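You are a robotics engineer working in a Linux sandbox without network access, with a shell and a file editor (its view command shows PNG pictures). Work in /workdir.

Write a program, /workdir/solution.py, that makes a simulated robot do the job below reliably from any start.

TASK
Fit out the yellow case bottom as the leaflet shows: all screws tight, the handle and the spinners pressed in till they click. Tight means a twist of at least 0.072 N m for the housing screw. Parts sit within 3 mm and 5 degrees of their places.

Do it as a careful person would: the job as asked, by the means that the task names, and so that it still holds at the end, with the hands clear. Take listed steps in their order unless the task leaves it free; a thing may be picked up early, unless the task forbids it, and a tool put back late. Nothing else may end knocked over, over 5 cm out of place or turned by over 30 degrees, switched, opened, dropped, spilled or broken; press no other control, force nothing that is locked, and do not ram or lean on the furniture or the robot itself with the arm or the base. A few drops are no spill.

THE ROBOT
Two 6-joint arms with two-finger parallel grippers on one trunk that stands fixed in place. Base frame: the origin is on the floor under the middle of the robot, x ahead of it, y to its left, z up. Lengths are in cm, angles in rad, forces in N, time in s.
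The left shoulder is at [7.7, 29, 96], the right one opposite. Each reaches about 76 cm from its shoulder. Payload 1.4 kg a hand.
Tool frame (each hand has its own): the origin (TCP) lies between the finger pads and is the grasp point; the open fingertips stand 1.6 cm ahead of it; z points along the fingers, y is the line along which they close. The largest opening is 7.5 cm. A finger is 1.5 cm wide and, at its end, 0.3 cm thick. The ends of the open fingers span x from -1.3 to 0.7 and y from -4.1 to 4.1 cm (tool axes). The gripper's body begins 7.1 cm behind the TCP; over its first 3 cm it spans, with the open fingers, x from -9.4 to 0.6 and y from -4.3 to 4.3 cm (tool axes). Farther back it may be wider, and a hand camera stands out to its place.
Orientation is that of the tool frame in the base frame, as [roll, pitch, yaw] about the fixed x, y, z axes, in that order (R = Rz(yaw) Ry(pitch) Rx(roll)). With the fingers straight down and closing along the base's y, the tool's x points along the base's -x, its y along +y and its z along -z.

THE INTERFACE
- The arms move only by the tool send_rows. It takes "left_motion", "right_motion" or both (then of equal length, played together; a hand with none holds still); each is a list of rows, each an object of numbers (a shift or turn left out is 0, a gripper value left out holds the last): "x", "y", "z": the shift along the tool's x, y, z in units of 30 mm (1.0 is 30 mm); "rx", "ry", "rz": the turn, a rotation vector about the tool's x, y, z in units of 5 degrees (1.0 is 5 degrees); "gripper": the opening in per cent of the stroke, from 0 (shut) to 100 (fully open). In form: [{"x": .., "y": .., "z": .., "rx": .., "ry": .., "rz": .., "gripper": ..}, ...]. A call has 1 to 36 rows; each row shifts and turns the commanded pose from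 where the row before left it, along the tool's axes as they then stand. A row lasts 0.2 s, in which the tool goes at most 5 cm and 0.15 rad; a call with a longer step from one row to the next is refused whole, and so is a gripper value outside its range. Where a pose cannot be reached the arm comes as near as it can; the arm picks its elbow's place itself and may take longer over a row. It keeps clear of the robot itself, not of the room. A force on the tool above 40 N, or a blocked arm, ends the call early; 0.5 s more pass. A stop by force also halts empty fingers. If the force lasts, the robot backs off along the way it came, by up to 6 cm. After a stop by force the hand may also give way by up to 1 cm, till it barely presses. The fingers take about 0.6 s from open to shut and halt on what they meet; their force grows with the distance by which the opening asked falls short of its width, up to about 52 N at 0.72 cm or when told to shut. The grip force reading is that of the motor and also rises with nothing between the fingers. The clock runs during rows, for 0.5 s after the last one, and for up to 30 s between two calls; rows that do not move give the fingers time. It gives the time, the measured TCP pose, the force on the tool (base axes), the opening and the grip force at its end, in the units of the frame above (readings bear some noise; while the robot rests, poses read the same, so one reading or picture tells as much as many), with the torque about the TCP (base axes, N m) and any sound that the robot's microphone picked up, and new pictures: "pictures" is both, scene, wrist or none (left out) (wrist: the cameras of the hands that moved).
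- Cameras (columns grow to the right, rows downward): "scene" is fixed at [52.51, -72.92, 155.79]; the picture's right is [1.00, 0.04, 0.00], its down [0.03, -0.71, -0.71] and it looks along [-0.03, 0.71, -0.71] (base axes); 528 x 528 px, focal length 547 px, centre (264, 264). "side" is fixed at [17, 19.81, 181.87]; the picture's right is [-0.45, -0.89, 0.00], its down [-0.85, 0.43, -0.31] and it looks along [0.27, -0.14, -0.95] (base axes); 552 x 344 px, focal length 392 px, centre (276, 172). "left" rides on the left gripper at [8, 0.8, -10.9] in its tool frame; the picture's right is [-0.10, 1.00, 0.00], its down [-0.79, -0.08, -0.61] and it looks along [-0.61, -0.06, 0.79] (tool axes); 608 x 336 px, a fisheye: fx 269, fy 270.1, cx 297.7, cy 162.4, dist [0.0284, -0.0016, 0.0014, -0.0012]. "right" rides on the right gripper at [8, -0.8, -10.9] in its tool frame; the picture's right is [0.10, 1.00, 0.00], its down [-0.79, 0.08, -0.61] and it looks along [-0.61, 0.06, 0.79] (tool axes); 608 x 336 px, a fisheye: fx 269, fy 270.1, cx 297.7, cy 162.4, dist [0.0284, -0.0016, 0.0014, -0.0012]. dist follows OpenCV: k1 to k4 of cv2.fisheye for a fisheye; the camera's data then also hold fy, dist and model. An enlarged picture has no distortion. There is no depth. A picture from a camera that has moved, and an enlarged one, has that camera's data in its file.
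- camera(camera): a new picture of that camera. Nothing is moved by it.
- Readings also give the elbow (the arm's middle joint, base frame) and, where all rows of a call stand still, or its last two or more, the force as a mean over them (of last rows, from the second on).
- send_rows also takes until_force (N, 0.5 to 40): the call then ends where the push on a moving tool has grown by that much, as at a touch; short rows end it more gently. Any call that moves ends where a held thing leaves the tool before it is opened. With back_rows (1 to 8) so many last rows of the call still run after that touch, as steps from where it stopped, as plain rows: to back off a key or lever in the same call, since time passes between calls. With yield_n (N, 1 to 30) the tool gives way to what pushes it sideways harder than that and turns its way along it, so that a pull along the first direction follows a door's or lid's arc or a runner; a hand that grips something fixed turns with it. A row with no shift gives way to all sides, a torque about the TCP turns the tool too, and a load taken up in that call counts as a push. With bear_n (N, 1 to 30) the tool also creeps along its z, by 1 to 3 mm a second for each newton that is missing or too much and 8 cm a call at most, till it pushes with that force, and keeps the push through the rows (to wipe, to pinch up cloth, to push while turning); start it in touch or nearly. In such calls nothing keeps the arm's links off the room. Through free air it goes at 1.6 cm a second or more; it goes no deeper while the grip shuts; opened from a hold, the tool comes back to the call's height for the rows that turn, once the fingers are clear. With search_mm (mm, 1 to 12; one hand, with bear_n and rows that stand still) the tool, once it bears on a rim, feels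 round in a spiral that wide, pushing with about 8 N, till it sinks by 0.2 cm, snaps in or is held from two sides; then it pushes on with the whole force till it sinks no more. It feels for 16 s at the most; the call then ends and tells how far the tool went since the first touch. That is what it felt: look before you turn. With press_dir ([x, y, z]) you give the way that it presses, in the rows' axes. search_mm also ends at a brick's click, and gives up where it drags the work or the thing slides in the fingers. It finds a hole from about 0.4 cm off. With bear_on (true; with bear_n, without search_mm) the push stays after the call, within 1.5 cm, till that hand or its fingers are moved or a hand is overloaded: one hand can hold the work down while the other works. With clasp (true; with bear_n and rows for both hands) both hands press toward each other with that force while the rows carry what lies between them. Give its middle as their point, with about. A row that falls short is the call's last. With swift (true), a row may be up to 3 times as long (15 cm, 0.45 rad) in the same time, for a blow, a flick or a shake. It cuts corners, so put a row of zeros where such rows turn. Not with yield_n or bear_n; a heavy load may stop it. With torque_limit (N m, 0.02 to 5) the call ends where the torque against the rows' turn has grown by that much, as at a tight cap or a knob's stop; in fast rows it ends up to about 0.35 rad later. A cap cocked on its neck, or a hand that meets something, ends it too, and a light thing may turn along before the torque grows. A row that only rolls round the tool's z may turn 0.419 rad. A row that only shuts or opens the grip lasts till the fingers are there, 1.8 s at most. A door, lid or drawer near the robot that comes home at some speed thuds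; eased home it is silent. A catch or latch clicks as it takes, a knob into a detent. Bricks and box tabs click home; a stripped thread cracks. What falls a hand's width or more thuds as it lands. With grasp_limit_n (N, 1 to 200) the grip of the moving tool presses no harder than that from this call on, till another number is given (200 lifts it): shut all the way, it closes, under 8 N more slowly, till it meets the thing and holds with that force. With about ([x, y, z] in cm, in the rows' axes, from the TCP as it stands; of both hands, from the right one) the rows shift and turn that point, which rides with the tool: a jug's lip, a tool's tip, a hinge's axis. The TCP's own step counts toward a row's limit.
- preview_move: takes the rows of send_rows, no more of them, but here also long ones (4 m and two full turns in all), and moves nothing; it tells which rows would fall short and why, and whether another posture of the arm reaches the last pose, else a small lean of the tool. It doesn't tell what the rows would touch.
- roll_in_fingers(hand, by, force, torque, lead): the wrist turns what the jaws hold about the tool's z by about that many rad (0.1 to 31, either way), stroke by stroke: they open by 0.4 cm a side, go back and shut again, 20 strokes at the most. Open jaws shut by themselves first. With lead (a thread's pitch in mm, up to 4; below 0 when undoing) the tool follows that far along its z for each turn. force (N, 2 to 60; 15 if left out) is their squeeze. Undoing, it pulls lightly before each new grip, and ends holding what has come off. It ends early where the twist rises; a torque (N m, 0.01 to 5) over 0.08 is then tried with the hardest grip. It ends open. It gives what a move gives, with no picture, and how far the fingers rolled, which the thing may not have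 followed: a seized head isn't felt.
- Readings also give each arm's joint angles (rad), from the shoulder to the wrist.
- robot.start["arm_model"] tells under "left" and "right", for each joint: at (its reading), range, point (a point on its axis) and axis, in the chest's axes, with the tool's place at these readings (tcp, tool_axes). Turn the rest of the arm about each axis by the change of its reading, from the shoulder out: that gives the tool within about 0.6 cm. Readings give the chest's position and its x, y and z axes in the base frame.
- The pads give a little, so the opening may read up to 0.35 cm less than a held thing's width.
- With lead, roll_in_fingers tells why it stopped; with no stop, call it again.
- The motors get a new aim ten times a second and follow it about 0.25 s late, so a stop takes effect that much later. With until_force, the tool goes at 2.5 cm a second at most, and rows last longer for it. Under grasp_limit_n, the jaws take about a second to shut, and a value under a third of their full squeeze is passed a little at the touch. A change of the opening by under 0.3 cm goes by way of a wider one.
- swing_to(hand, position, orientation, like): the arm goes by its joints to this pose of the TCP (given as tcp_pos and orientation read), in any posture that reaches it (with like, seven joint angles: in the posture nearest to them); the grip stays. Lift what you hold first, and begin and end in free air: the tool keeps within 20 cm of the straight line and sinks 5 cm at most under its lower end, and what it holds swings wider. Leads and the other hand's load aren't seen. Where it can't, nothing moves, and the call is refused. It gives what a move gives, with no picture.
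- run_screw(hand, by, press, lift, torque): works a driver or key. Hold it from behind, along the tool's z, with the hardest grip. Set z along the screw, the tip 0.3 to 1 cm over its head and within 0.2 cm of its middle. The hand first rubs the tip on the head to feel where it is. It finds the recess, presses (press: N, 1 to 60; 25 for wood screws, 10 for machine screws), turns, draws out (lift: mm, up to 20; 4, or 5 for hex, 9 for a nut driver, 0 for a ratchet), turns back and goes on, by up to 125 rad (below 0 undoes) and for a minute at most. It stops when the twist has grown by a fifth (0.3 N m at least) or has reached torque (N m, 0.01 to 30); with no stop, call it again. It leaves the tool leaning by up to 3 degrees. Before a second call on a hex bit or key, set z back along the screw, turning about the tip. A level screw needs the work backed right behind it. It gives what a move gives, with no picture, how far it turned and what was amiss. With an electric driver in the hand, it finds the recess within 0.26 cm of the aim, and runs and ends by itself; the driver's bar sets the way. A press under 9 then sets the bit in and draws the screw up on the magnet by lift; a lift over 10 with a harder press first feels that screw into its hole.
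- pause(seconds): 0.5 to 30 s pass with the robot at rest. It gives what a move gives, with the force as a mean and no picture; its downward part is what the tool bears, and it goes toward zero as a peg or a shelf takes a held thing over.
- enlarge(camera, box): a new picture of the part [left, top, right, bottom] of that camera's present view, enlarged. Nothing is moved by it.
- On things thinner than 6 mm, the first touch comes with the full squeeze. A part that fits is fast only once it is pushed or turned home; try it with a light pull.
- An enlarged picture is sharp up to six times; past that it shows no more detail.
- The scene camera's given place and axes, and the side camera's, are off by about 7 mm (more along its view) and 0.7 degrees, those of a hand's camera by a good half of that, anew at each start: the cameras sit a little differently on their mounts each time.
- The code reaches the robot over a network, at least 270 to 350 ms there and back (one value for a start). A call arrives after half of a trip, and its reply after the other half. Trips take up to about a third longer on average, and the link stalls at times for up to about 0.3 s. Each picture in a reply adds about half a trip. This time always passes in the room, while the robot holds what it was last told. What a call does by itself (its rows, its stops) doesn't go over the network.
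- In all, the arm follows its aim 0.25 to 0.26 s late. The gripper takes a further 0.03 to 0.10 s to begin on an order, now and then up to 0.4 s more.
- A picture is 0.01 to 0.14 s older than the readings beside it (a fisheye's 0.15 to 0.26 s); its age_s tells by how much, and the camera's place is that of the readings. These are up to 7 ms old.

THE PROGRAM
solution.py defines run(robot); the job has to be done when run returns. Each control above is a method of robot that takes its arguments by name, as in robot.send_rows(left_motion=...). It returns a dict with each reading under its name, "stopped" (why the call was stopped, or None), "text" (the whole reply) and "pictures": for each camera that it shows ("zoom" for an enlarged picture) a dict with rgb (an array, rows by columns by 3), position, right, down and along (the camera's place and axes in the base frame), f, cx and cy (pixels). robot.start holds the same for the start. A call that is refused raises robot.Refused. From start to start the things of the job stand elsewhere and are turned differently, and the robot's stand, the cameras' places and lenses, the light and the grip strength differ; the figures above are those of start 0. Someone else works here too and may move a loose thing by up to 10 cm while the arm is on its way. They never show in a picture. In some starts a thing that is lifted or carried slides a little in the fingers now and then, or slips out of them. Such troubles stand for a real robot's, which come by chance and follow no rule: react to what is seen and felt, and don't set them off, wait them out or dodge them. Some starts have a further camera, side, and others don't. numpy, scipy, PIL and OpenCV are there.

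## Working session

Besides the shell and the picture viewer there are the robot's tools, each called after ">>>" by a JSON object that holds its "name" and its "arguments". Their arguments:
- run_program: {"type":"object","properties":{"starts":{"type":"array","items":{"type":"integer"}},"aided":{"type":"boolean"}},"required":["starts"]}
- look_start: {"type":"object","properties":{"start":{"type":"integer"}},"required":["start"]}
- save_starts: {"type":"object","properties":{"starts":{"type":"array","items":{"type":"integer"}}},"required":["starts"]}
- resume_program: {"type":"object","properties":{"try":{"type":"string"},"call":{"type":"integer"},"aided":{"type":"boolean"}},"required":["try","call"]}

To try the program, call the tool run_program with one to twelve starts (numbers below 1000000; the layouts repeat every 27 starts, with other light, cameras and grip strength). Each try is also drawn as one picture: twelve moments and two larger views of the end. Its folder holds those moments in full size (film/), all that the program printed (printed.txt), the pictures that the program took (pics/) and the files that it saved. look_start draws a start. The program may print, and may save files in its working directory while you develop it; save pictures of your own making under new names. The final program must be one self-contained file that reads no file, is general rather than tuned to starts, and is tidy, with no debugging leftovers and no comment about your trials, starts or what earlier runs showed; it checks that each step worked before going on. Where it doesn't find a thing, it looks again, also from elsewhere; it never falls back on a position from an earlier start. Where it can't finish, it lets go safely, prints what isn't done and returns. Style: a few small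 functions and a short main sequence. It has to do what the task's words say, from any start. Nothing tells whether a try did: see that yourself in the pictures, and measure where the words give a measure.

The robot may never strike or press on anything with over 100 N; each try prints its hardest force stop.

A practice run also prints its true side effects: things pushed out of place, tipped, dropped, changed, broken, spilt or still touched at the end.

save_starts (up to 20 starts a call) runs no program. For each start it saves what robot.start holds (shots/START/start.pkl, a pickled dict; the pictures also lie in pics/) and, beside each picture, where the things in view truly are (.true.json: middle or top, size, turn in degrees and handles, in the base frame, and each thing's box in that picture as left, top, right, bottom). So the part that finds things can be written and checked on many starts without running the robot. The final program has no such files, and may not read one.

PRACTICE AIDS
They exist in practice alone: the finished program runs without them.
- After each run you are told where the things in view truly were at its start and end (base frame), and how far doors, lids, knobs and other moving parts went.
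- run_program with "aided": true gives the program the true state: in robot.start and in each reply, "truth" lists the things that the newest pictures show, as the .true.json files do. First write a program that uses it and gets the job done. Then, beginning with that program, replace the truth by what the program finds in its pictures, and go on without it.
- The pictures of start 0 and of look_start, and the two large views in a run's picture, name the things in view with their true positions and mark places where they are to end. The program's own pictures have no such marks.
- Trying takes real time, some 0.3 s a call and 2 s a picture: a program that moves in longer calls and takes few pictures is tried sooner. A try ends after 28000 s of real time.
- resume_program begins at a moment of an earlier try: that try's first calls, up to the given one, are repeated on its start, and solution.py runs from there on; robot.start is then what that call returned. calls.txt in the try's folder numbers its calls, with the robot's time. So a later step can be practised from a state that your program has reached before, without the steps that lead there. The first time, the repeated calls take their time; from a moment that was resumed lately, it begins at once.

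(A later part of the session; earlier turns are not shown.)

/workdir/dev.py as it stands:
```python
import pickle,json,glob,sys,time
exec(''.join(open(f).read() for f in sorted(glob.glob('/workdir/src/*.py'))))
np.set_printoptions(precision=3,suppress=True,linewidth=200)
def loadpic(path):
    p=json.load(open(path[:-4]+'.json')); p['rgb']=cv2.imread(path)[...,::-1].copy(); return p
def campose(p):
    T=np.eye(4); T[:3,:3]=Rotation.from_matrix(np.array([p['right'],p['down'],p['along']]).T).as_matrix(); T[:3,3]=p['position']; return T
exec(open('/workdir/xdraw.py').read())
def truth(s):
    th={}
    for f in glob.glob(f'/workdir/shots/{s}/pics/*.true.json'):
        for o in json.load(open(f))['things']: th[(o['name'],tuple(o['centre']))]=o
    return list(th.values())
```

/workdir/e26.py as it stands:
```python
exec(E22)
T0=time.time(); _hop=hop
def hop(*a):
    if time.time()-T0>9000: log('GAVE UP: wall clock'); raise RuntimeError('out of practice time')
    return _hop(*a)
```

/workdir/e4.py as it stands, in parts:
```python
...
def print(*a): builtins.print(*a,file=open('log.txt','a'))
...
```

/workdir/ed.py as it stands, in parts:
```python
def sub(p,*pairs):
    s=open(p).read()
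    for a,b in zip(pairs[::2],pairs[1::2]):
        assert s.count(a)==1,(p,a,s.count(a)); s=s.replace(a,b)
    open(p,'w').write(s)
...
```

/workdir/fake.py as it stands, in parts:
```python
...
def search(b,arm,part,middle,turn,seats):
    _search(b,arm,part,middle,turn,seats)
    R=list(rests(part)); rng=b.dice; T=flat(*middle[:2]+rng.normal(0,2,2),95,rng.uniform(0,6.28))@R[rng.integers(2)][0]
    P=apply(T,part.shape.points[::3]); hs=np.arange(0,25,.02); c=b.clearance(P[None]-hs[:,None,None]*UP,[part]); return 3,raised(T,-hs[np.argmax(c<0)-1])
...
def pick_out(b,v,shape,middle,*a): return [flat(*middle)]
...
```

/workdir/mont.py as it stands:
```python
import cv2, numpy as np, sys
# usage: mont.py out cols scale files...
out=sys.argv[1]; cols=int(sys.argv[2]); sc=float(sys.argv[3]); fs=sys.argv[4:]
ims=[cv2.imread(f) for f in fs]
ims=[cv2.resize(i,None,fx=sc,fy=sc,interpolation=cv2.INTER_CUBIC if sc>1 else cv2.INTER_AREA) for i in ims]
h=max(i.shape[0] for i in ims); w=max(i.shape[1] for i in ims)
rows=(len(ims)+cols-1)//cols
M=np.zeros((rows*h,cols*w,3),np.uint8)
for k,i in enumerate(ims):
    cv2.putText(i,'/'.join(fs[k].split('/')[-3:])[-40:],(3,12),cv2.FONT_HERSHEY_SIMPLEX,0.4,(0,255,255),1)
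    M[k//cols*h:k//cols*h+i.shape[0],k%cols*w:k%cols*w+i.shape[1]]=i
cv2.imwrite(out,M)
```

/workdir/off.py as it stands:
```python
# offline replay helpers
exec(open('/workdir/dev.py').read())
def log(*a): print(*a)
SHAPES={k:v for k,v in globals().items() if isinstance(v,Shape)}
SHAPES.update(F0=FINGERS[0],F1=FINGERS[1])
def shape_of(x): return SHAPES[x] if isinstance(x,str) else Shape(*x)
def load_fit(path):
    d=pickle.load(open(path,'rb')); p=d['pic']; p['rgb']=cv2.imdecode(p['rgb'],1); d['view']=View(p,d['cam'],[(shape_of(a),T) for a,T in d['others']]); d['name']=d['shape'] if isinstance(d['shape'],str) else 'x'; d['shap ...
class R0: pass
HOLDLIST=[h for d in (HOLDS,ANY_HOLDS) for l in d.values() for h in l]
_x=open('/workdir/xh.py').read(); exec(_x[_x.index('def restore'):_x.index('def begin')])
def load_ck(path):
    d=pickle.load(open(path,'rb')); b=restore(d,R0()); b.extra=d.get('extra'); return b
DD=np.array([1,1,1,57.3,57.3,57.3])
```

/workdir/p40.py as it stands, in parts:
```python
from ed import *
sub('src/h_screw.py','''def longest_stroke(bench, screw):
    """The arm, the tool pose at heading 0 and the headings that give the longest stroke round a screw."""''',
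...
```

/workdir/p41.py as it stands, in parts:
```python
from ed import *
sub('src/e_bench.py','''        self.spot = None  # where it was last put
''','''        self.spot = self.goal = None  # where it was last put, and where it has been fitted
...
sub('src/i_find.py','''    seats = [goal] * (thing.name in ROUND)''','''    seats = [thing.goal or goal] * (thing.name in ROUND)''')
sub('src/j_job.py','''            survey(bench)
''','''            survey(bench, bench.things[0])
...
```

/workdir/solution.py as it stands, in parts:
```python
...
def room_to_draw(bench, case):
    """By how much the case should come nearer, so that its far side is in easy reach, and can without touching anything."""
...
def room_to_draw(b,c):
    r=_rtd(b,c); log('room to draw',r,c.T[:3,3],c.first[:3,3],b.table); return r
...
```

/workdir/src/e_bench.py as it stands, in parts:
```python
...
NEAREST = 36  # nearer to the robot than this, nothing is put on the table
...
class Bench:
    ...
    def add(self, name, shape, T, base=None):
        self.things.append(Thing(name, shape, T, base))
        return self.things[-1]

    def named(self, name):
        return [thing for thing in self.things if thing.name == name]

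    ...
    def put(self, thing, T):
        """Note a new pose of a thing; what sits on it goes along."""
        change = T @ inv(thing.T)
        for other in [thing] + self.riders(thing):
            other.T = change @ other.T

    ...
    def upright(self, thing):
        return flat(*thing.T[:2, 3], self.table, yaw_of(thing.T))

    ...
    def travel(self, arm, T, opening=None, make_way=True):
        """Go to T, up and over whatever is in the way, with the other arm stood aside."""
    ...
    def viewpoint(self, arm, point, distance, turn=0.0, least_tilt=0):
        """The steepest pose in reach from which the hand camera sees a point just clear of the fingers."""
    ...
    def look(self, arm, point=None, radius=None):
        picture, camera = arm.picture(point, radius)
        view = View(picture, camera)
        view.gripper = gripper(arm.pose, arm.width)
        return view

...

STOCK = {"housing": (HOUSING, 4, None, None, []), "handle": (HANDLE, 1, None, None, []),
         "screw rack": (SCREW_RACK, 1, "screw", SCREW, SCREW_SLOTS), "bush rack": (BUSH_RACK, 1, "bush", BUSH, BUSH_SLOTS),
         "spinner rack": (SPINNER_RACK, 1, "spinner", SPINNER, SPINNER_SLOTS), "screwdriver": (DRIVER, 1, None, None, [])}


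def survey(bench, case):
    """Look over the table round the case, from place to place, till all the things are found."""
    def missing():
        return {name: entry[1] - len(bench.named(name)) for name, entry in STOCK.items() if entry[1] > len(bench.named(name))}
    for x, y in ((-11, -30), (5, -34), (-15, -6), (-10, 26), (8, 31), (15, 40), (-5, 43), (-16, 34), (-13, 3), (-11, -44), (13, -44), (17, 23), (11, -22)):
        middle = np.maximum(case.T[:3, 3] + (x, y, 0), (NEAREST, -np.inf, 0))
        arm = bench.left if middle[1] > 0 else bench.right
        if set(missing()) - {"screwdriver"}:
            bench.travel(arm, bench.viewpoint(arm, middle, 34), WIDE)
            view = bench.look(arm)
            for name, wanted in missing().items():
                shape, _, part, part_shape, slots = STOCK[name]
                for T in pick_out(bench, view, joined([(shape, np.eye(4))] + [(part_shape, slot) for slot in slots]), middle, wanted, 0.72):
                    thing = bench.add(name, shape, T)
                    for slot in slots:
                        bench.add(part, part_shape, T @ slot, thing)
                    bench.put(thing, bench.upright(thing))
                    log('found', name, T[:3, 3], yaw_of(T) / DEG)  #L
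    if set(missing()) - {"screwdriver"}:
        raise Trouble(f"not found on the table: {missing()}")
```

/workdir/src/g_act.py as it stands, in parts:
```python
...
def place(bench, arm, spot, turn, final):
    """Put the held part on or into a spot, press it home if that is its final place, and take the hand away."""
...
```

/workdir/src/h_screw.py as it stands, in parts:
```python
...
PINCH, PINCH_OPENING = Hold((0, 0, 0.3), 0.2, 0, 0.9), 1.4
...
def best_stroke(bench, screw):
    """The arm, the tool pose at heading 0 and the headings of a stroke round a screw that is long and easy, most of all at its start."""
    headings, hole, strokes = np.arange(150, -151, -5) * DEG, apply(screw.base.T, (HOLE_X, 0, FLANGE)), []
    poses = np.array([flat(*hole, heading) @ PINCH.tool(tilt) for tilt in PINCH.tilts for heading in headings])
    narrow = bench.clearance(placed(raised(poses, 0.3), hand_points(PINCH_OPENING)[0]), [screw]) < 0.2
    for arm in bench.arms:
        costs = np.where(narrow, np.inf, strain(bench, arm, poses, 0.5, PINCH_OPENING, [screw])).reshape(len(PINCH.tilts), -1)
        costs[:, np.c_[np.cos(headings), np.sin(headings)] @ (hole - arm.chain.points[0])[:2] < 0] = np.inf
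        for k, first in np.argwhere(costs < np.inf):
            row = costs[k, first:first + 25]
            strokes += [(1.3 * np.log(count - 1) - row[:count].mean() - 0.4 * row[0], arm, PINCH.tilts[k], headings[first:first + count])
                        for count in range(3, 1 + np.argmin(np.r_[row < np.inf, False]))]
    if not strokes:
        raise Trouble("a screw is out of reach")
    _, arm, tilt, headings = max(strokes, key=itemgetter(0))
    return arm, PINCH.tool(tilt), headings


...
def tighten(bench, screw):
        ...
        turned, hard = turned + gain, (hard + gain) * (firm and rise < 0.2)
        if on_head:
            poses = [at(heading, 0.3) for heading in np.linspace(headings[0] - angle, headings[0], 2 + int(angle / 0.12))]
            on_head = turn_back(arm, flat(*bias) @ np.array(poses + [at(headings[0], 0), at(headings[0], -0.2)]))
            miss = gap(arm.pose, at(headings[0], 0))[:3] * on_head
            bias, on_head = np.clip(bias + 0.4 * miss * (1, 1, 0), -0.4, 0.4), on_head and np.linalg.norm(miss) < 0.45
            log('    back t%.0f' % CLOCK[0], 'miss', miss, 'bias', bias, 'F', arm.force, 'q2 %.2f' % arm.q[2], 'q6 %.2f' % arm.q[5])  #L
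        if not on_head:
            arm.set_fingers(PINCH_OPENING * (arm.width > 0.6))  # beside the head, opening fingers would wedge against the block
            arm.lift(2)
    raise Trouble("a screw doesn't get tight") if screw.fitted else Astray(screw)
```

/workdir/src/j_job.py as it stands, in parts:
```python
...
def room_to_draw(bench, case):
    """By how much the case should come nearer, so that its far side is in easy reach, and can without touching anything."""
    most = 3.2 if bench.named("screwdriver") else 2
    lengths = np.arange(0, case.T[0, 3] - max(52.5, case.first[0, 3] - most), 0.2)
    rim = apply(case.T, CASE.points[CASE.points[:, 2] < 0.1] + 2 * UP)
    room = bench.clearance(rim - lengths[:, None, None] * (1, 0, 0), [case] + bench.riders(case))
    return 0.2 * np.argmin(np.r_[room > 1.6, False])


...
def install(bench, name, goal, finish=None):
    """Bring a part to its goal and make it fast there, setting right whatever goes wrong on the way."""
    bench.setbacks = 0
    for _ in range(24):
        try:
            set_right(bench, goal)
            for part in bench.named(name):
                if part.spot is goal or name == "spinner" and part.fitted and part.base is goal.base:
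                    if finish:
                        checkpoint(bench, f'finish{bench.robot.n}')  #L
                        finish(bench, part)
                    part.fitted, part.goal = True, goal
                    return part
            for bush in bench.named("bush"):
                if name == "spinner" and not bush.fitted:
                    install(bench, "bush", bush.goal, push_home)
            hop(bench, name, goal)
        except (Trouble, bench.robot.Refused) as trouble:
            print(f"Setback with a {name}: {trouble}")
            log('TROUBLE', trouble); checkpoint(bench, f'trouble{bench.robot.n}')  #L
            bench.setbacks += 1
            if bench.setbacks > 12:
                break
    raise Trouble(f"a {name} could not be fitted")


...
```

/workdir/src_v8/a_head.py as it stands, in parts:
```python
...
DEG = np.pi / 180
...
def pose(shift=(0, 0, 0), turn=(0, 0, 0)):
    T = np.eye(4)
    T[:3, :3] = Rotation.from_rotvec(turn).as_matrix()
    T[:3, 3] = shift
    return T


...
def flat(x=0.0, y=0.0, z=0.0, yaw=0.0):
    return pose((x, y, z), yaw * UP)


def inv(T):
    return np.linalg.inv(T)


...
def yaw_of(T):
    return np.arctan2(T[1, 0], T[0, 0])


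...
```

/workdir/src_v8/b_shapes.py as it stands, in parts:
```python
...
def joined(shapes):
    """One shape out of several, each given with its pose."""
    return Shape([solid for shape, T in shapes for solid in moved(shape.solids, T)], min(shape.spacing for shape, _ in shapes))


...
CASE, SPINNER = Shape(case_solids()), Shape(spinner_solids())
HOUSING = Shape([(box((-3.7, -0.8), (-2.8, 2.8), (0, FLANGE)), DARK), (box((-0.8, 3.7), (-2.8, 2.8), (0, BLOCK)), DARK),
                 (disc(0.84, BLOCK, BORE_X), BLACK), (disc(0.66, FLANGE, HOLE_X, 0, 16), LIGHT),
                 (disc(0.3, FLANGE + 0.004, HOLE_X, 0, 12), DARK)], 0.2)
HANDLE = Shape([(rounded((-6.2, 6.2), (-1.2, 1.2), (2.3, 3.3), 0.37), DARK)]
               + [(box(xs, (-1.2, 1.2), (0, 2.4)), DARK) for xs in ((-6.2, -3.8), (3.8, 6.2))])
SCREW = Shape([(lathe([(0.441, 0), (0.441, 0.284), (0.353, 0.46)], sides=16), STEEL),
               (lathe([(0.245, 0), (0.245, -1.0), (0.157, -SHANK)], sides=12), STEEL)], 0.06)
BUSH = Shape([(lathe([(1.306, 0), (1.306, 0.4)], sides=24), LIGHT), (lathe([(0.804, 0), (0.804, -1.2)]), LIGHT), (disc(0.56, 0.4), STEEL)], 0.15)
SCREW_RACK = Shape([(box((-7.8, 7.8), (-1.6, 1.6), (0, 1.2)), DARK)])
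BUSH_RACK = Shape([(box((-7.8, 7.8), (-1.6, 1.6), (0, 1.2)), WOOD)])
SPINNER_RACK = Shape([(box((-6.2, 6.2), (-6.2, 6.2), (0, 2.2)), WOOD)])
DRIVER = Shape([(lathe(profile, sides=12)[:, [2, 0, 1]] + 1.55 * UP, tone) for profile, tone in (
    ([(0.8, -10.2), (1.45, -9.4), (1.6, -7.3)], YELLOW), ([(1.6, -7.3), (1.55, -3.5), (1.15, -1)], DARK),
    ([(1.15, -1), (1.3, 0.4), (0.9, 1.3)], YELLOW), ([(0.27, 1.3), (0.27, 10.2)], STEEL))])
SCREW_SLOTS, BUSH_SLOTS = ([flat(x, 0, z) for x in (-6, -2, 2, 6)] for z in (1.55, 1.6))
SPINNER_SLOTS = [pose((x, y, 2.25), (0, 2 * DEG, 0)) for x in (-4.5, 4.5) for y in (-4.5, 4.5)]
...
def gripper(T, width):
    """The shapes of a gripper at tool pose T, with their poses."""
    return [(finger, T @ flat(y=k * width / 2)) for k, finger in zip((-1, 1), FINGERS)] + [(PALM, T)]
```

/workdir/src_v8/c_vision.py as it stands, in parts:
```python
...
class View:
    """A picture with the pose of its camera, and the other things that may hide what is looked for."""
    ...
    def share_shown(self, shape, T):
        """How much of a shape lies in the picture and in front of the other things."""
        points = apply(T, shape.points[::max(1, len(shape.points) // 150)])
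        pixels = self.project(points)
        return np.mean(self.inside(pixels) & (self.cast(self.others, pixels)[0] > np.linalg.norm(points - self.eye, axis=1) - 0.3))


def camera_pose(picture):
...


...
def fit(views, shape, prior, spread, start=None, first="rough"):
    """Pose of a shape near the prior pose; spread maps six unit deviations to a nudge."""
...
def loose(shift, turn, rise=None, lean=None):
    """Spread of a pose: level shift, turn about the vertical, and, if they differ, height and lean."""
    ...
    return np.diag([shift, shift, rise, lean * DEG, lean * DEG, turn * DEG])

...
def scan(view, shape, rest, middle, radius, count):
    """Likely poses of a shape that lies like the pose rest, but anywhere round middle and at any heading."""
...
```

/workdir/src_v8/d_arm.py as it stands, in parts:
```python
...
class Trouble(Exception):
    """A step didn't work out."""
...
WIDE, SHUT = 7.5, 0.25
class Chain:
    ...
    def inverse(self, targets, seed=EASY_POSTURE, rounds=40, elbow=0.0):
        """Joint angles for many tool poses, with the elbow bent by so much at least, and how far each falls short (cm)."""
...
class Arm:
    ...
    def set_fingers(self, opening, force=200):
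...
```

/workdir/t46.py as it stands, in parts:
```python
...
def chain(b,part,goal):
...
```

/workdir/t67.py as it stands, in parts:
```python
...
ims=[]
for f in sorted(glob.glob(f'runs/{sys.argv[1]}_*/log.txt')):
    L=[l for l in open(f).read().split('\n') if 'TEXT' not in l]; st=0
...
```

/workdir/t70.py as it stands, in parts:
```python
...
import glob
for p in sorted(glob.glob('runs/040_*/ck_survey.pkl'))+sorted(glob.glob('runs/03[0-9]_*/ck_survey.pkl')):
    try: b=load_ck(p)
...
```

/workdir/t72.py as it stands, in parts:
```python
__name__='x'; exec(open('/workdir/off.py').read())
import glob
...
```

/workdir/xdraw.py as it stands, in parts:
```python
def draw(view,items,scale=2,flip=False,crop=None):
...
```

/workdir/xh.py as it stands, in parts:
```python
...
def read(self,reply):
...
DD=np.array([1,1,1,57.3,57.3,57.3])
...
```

```bash
cd /workdir; cat > t73.py <<'E'
__name__='x'; exec(open('/workdir/off.py').read())
import glob,re
for r in sys.argv[1:]:
    d='runs/'+r; b=load_ck(d+'/ck_survey.pkl'); s=int(r.split('start')[1]); b.things=[t for t in b.things if t.name!='screwdriver']
    L=open(d+'/log.txt').read(); L=L[:L.index('CHECKPOINT survey')]; seen={}
    for m in re.finditer(r'fit(\d+) x t=(\d+)',L): seen.setdefault(m[2],m[1])
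    tr=[(o['centre'][:2],o['yaw']) for o in truth(s%27) if 'driver' in o['name']]; out=[]
    for t,n in list(seen.items())[2:]:
        f=load_fit(f'{d}/fit{n}.pkl'); v=f['view']; v.gripper=v.others[:3]; t0=time.time()
        v.others = v.gripper + [(thing.shape, thing.T) for thing in b.things]
        fits=[fit([v], DRIVER, g, loose(1, 8, 0.3, 0.5)) for g in scan(v, DRIVER, flat(z=b.table), v.eye, 28, 6)]
        if fits:
            T,m,_=max(fits,key=lambda f:f[1]*(v.share_shown(DRIVER,f[0])>.5)); out.append('%.2f/%.2f (%.0f %.0f %.0f)'%(m,v.share_shown(DRIVER,T),*T[:2,3],yaw_of(T)/DEG))
    print(r,tr,out,flush=True)
E
(timeout 100 python3 t73.py 044_start17 044_start20 044_start7 044_start9 044_start25 040_start26 040_start24 > /tmp/a &) ; timeout 100 python3 t73.py 044_start12 044_start1 044_start8 044_start2 040_start17 040_start19 040_start23; sleep 1; cat /tmp/a
```

```text
044_start12 [([38.2, 4.6], -82.0)] []
044_start1 [] []
044_start8 [] []
044_start2 [] []
040_start17 [([37.6, 8.6], -78.0)] []
040_start19 [([39.0, 9.3], -87.0)] []
040_start23 [([36.9, 8.7], -87.0)] []
044_start17 [([37.6, 8.6], -78.0)] []
044_start20 [([37.9, -0.1], -87.0)] []
044_start7 [([41.5, 2.5], -89.0)] []
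044_start9 [([38.5, -7.3], -91.0)] []
044_start25 [] []
040_start26 [] []
040_start24 [([39.6, 12.0], -93.0)] []
```

```bash
cd /workdir; sed -n '1,/CHECKPOINT survey/p' runs/044_start12/log.txt | cut -c1-110 | tail -22; ls runs/044_start12/pics | head -40
```

```text
   fit002 CASE t=10 m=0.87 d [-2.05  1.11 -0.7   2.21  3.39 -1.53] sd [0.03 0.02 0.04] 0.2s
   fit003 CASE t=14 m=0.81 d [ 0.15 -0.04 -0.16  0.22  0.54  0.11] sd [0.02 0.01 0.02] 0.2s
   fit004 CASE t=18 m=0.73 d [ 0.15  0.11  0.05  0.15 -0.13  0.03] sd [0.02 0.03 0.02] 0.2s
   fit005 CASE t=21 m=0.75 d [ 0.09 -0.34  0.02  0.19 -0.01 -0.05] sd [0.02 0.01 0.01] 0.2s
   fit006 CASE t=24 m=0.72 d [-0.02  0.1  -0.04  0.11  0.15 -0.08] sd [0.02 0.02 0.02] 0.1s
   fit007 CASE t=28 m=0.81 d [ 0.03 -0.32  0.15 -0.08  0.12 -0.16] sd [0.02 0.01 0.02] 0.2s
   fit008 x t=41 m=0.87 d [-0.49  0.09  0.1  -0.29 -0.42  0.21] sd [0.02 0.01 0.06] 0.1s
   fit009 CASE t=41 m=0.92 d [-1.55 -0.01 -0.53  0.02  1.07 -0.72] sd [0.03 0.03 0.04] 0.3s
   fit010 CASE t=44 m=0.86 d [-0.04  0.19  0.01 -0.14 -0.25  0.18] sd [0.03 0.02 0.03] 0.2s
   fit011 CASE t=49 m=0.82 d [ 0.05  0.19  0.16 -0.04  0.1   0.09] sd [0.02 0.01 0.02] 0.2s
   fit012 CASE t=52 m=0.75 d [-0.08  0.42  0.1   0.35  0.16  0.27] sd [0.02 0.02 0.01] 0.2s
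   fit013 CASE t=56 m=0.83 d [-0.01 -0.01 -0.06  0.04  0.13 -0.02] sd [0.01 0.02 0.02] 0.1s
   fit014 CASE t=60 m=0.79 d [-0.08  0.27  0.07  0.16  0.03  0.15] sd [0.02 0.01 0.02] 0.3s
found screw rack [ 40.72 -27.82  73.82] 83.74964473537314
found bush rack [ 46.21 -27.84  73.86] 89.52968330543746
found spinner rack [ 59.82 -33.67  73.91] -111.58418053808252
found housing [52.18 28.54 73.76] -122.84811875577086
found handle [39.69 29.73 73.91] 77.04006773678489
found housing [73.26 27.37 73.82] -104.24250671655089
found housing [72.76 37.86 74.  ] 113.59701500804614
found housing [55.84 41.27 73.89] 56.513696684514876
CHECKPOINT survey call 49 t 109.5
000_left.json
000_left.png
000_right.json
000_right.png
000_scene.json
000_scene.png
000_side.json
000_side.png
001_scene.json
001_scene.png
009_left.json
009_left.png
012_left.json
012_left.png
014_left.json
014_left.png
017_left.json
017_left.png
019_left.json
019_left.png
022_left.json
022_left.png
031_right.json
031_right.png
033_right.json
033_right.png
036_right.json
036_right.png
038_right.json
038_right.png
041_right.json
041_right.png
043_right.json
043_right.png
046_right.json
046_right.png
049_right.json
049_right.png
052_right.json
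052_right.png
```

```bash
cd /workdir; cat > t73.py <<'E'
__name__='x'; exec(open('/workdir/off.py').read())
import glob,re
for r in sys.argv[1:]:
    d='runs/'+r; b=load_ck(d+'/ck_survey.pkl'); s=int(r.split('start')[1]); had=len(b.named('screwdriver')); b.things=[t for t in b.things if t.name!='screwdriver']
    ps=[p for p in sorted(glob.glob(d+'/pics/0[0-9][0-9]_*.png')) if re.search('left|right',p) and '000_' not in p][12:17]
    tr=[(o['centre'][:2],o['yaw']) for o in truth(s%27) if 'driver' in o['name']]; out=[]
    for k,path in enumerate(ps):
        if k not in (0,2,3): continue
        p=loadpic(path); arm=b.left if 'left' in path else b.right; q=arm.chain.inverse(camera_pose(p)@inv(arm.lens))[0][0]; P=arm.chain.pose(q+arm.offsets)
        v=View(p,P@arm.mount@arm.lens); v.gripper=gripper(P,7.5)
        v.others = v.gripper + [(thing.shape, thing.T) for thing in b.things]
        fits=[fit([v], DRIVER, g, loose(1, 8, 0.3, 0.5)) for g in scan(v, DRIVER, flat(z=b.table), v.eye, 28, 6)]
        if fits:
            T,m,_=max(fits,key=lambda f:f[1]*(v.share_shown(DRIVER,f[0])>.5)); out.append('%d: %.2f/%.2f (%.0f %.0f %.0f)'%(k,m,v.share_shown(DRIVER,T),*T[:2,3],yaw_of(T)/DEG))
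            if k==2: cv2.imwrite(f'/tmp/d_{r}.png',draw(v,[(DRIVER,T)],1,True))
    print(r,had,tr,out,flush=True)
E
(timeout 100 python3 t73.py 044_start17 044_start20 044_start7 044_start9 044_start25 040_start26 040_start24 > /tmp/a &) ; timeout 100 python3 t73.py 044_start12 044_start1 044_start8 044_start2 044_start3 040_start19 040_start23; sleep 1; cat /tmp/a; python3 mont.py pics/m.png 3 0.9 /tmp/d_044_start{17,20,7,9,12,1}.png
```

```text
044_start12 0 [([38.2, 4.6], -82.0)] ['0: 0.13/0.60 (52 -34 118)', '2: 0.68/0.87 (39 5 -84)', '3: 0.70/1.00 (39 5 -85)']
044_start1 0 [] ['0: 0.38/0.60 (46 -15 -95)', '2: 0.69/0.56 (40 8 -88)', '3: 0.66/1.00 (41 8 -89)']
044_start8 0 [] ['0: 0.65/1.00 (38 -5 -104)', '2: 0.72/0.96 (38 -5 -103)', '3: 0.32/1.00 (40 5 76)']
044_start2 1 [] ['0: 0.72/1.00 (40 0 -86)', '2: 0.77/1.00 (39 -0 -88)', '3: 0.30/0.56 (70 -17 173)']
044_start3 1 [] ['0: 0.77/1.00 (37 -2 -99)', '2: 0.59/0.92 (37 -1 -99)', '3: 0.64/1.00 (37 -0 -99)']
040_start19 0 [([39.0, 9.3], -87.0)] ['0: 0.36/0.58 (47 -19 -174)', '2: 0.19/0.53 (40 9 147)', '3: 0.68/1.00 (39 9 -91)']
040_start23 0 [([36.9, 8.7], -87.0)] ['0: 0.40/0.70 (53 -17 -7)', '2: 0.72/0.80 (36 10 -87)', '3: 0.68/1.00 (36 10 -89)']
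044_start17 0 [([37.6, 8.6], -78.0)] ['0: 0.14/0.58 (53 -26 111)', '2: 0.70/0.71 (38 11 -77)', '3: 0.66/1.00 (38 11 -77)']
044_start20 0 [([37.9, -0.1], -87.0)] ['0: 0.73/1.00 (37 0 -87)', '2: 0.58/0.97 (38 1 -87)', '3: 0.68/1.00 (37 1 -88)']
044_start7 1 [([41.5, 2.5], -89.0)] ['0: 0.37/0.66 (47 -9 -94)', '2: 0.67/0.98 (42 6 -88)', '3: 0.66/1.00 (42 6 -88)']
044_start9 0 [([38.5, -7.3], -91.0)] ['0: 0.34/0.43 (56 11 160)', '2: 0.40/0.51 (55 -25 -176)', '3: 0.65/0.91 (39 -5 -89)']
044_start25 0 [] ['0: 0.37/0.69 (26 -1 84)', '2: 0.63/1.00 (33 30 -91)', '3: 0.28/0.18 (33 38 108)']
040_start26 0 [] ['0: 0.13/0.62 (49 22 -154)', '2: 0.30/0.51 (47 -15 -7)', '3: 0.56/0.96 (38 -2 -82)']
040_start24 0 [([39.6, 12.0], -93.0)] ['0: 0.32/0.78 (41 21 81)', '2: 0.41/0.69 (55 -14 -6)', '3: 0.09/0.57 (15 4 -1)']
```

View /workdir/pics/m.png

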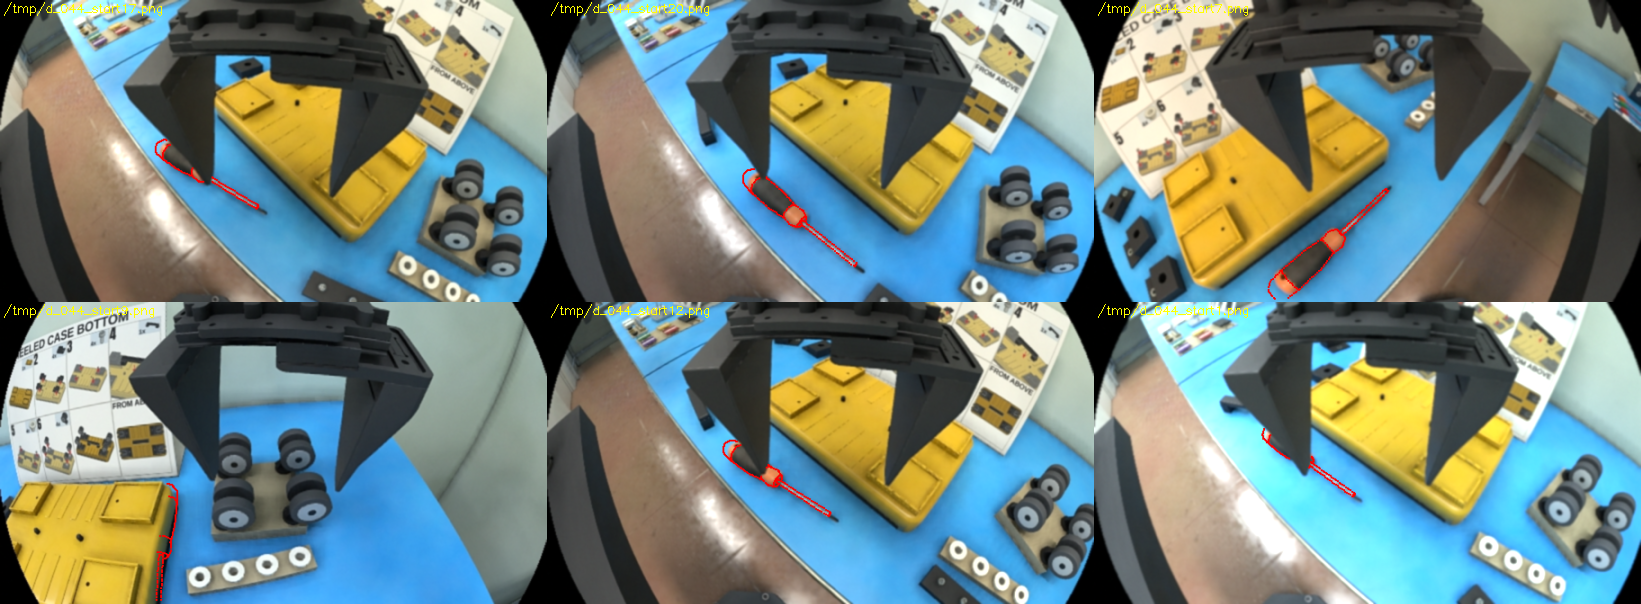

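```bash
cd /workdir; cp -r src src_v9; cat > p42.py <<'E'
from ed import *
s=open('src/e_bench.py').read()
i=s.index('STOCK = {')
s=s[:i]+'''STOCK = {"housing": (HOUSING, 4, None, None, []), "handle": (HANDLE, 1, None, None, []),
         "screw rack": (SCREW_RACK, 1, "screw", SCREW, SCREW_SLOTS), "bush rack": (BUSH_RACK, 1, "bush", BUSH, BUSH_SLOTS),
         "spinner rack": (SPINNER_RACK, 1, "spinner", SPINNER, SPINNER_SLOTS)}
SURVEY = [(-11, -30), (5, -34), (-15, -6), (-10, 26), (8, 31), (15, 40), (-5, 43), (-16, 34), (-13, 3), (-11, -44), (13, -44),
          (17, 23), (11, -22)]  # where to look, from the middle of the case


def survey(bench, case):
    """Look over the table round the case till all the parts are found, and note where the screwdriver is in the way."""
    def missing():
        return {name: entry[1] - len(bench.named(name)) for name, entry in STOCK.items() if entry[1] > len(bench.named(name))}
    views = []
    for x, y in SURVEY:
        middle = np.maximum(case.T[:3, 3] + (x, y, 0), (NEAREST, -np.inf, 0))
        arm = bench.left if middle[1] > 0 else bench.right
        if missing():
            bench.travel(arm, bench.viewpoint(arm, middle, 34), WIDE)
            views.append(bench.look(arm))
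        for name, wanted in missing().items():
            shape, _, part, part_shape, slots = STOCK[name]
            whole = joined([(shape, np.eye(4))] + [(part_shape, slot) for slot in slots])
            for T in pick_out(bench, views[-1], whole, middle, wanted, 0.72):
                thing = bench.add(name, shape, T)
                for slot in slots:
                    bench.add(part, part_shape, T @ slot, thing)
                bench.put(thing, bench.upright(thing))
                log('found', name, T[:3, 3], yaw_of(T) / DEG)  #L
    if missing():
        raise Trouble(f"not found on the table: {missing()}")
    for view in views:
        for T in pick_out(bench, view, DRIVER, view.eye, 1, 0.55):
            bench.add("screwdriver", DRIVER, flat(*T[:2, 3], bench.table, yaw_of(T)))
            return
'''
open('src/e_bench.py','w').write(s)
sub('src/h_screw.py','''            row = costs[k, first:first + 25]
''','''            row = costs[k, first:first + 25] + 4 * max(0, PINCH.tilts[k] - 36 * DEG)
''','arm.set_fingers(PINCH_OPENING * (arm.width > 0.6))','arm.set_fingers(PINCH_OPENING * (arm.width > SHUT))')
sub('src/j_job.py','most = 3.2 if','most = 3.5 if','if name == "spinner" and not bush.fitted:','if name == "spinner" and bush.goal and not bush.fitted:',
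'''                    part.fitted, part.goal = True, goal
''','''                    part.fitted, part.goal = True, goal
                    print(f"Fitted: {name} {sum(bool(other.fitted) for other in bench.named(name))}")
''')
s=open('src/a_head.py').read()
open('src/a_head.py','w').write('''"""Fit out the case bottom as the leaflet shows: housings, screws, handle, bushes, spinners.

Things are found by fitting their outlines to the pictures of the hand cameras, which also show how far the arms'
readings are off. Each part is measured before it is grasped, in the hand and over its place. The screws are turned
home between the fingers. A part that slips, falls or is moved is looked for again and fetched from where it lies.
"""

'''+s)
E
python3 p42.py; cat > fin.sh <<'E'
#!/bin/bash
cd /workdir; python3 - <<'P'
import glob,re
s='\n\n\n'.join(''.join(l for l in open(f) if not l.rstrip().endswith('#L')).strip('\n') for f in sorted(glob.glob('src/*.py')))+'\n'
open('final.py','w').write(s)
P
python3 -m py_compile final.py; grep -n -E "log\(|snap\(|checkpoint|truth|CLOCK|DD|#L" final.py; wc final.py
E
chmod +x fin.sh; ./fin.sh; python3 -m pyflakes final.py 2>&1 | head; awk 'length>140' final.py | wc -l; ./mk.sh e26.py; (timeout 200 python3 fake.py 17 > /tmp/o17 2>&1 &); timeout 200 python3 fake.py 7 > /tmp/o7 2>&1; sleep 3; tail -n 4 /tmp/o17 /tmp/o7; grep -h -E "draw case|tighten|TROUBLE|CRASH|END" /tmp/f17/log.txt /tmp/f7/log.txt| cut -c1-150
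```

```text
1406:            strokes += [(1.3 * np.log(count - 1) - row[:count].mean() - 0.4 * row[0], arm, PINCH.tilts[k], headings[first:first + count])
1491:    colours = np.dstack([np.log(total), (view.rgb[..., 0] - view.rgb[..., 2]) / total, np.zeros_like(total)])
  1877  13087 100404 final.py
python3.13: No module named pyflakes
8
==> /tmp/o17 <==

==> /tmp/o7 <==
Fitted: spinner 3
Fitted: spinner 4
Done: housings, screws, handle, bushes and spinners are fitted.
swing right [ 26. -42. 101.]
draw case [55.4   1.69 74.  ] left 4.5 21.0 [-5.87 -0.06 -0.59  1.02  6.74 -3.66] F [ 0.3 -0.7  0.2] 4.4
tighten right tilt 35.999999999999986 [ 65. -25.]
tighten left tilt 35.999999999999986 [ 25. -80.]
tighten right tilt 6.000000000000086 [ 80. -40.]
tighten left tilt 6.000000000000086 [ 40. -80.]
tighten left tilt 35.999999999999986 [ 25. -15.]
tighten left tilt 6.000000000000086 [  10. -105.]
tighten left tilt 48.0 [-10. -60.]
tighten right tilt 23.99999999999999 [ 85. -30.]
END 0.0
```

```bash
cd /workdir; pkill -f fake.py; cat > t74.py <<'E'
__name__='x'; exec(open('/workdir/off.py').read())
import glob,re
def log(*a): pass
for r in sys.argv[1:]:
    d='runs/'+r; b=load_ck(d+'/ck_survey.pkl'); b.things=b.things[:1]; case=b.things[0]; case.first=case.T
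    ps=iter([p for p in sorted(glob.glob(d+'/pics/0[0-9][0-9]_*.png')) if re.search('left|right',p) and '000_' not in p][12:])
    def look(_):
        path=next(ps); p=loadpic(path); arm=b.left if 'left' in path else b.right; q=arm.chain.inverse(camera_pose(p)@inv(arm.lens))[0][0]; P=arm.chain.pose(q+arm.offsets)
        v=View(p,P@arm.mount@arm.lens); v.gripper=gripper(P,7.5); return v
    b.look=look; b.travel=lambda *a:None; survey(b,case); n=len(b.things); b.things=[t for t in b.things if t.name!='housing']
    print(r,n,[(t.T[:2,3].round(1),round(yaw_of(t.T)/DEG)) for t in b.named('screwdriver')],'case x %.1f room %.1f'%(case.T[0,3],room_to_draw(b,case)),flush=True)
E
(timeout 50 python3 t74.py 044_start17 044_start7 044_start9 044_start25 > /tmp/a 2>&1 &) ; timeout 50 python3 t74.py 044_start12 044_start1 044_start8 044_start2; sleep 1; cat /tmp/a; cp final.py solution.py; python3 -c "
import ast,builtins
src=open('solution.py').read(); g={}; exec(src,g)
import dis,types
def names(c):
    for i in dis.get_instructions(c):
        if i.opname=='LOAD_GLOBAL': yield i.argval
    for k in c.co_consts:
        if isinstance(k,types.CodeType): yield from names(k)
used=set(names(compile(src,'x','exec'))); print('undefined',[n for n in used if n not in g and not hasattr(builtins,n)])
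print('unused',[n for n in g if src.count(n)<2 and not n.startswith('__')])"
```

```text
044_start12 22 [(array([38.9,  4.9]), -84)] case x 56.5 room 3.6
044_start17 22 [(array([37.5, 10.8]), -77)] case x 56.7 room 3.6
undefined []
unused []
```

```bash
cd /workdir; cp solution.py sol_final1.py; cp -r src src_v10; md5sum solution.py
```

```text
665c17217ff0faa3595db67a371cd086  solution.py
```

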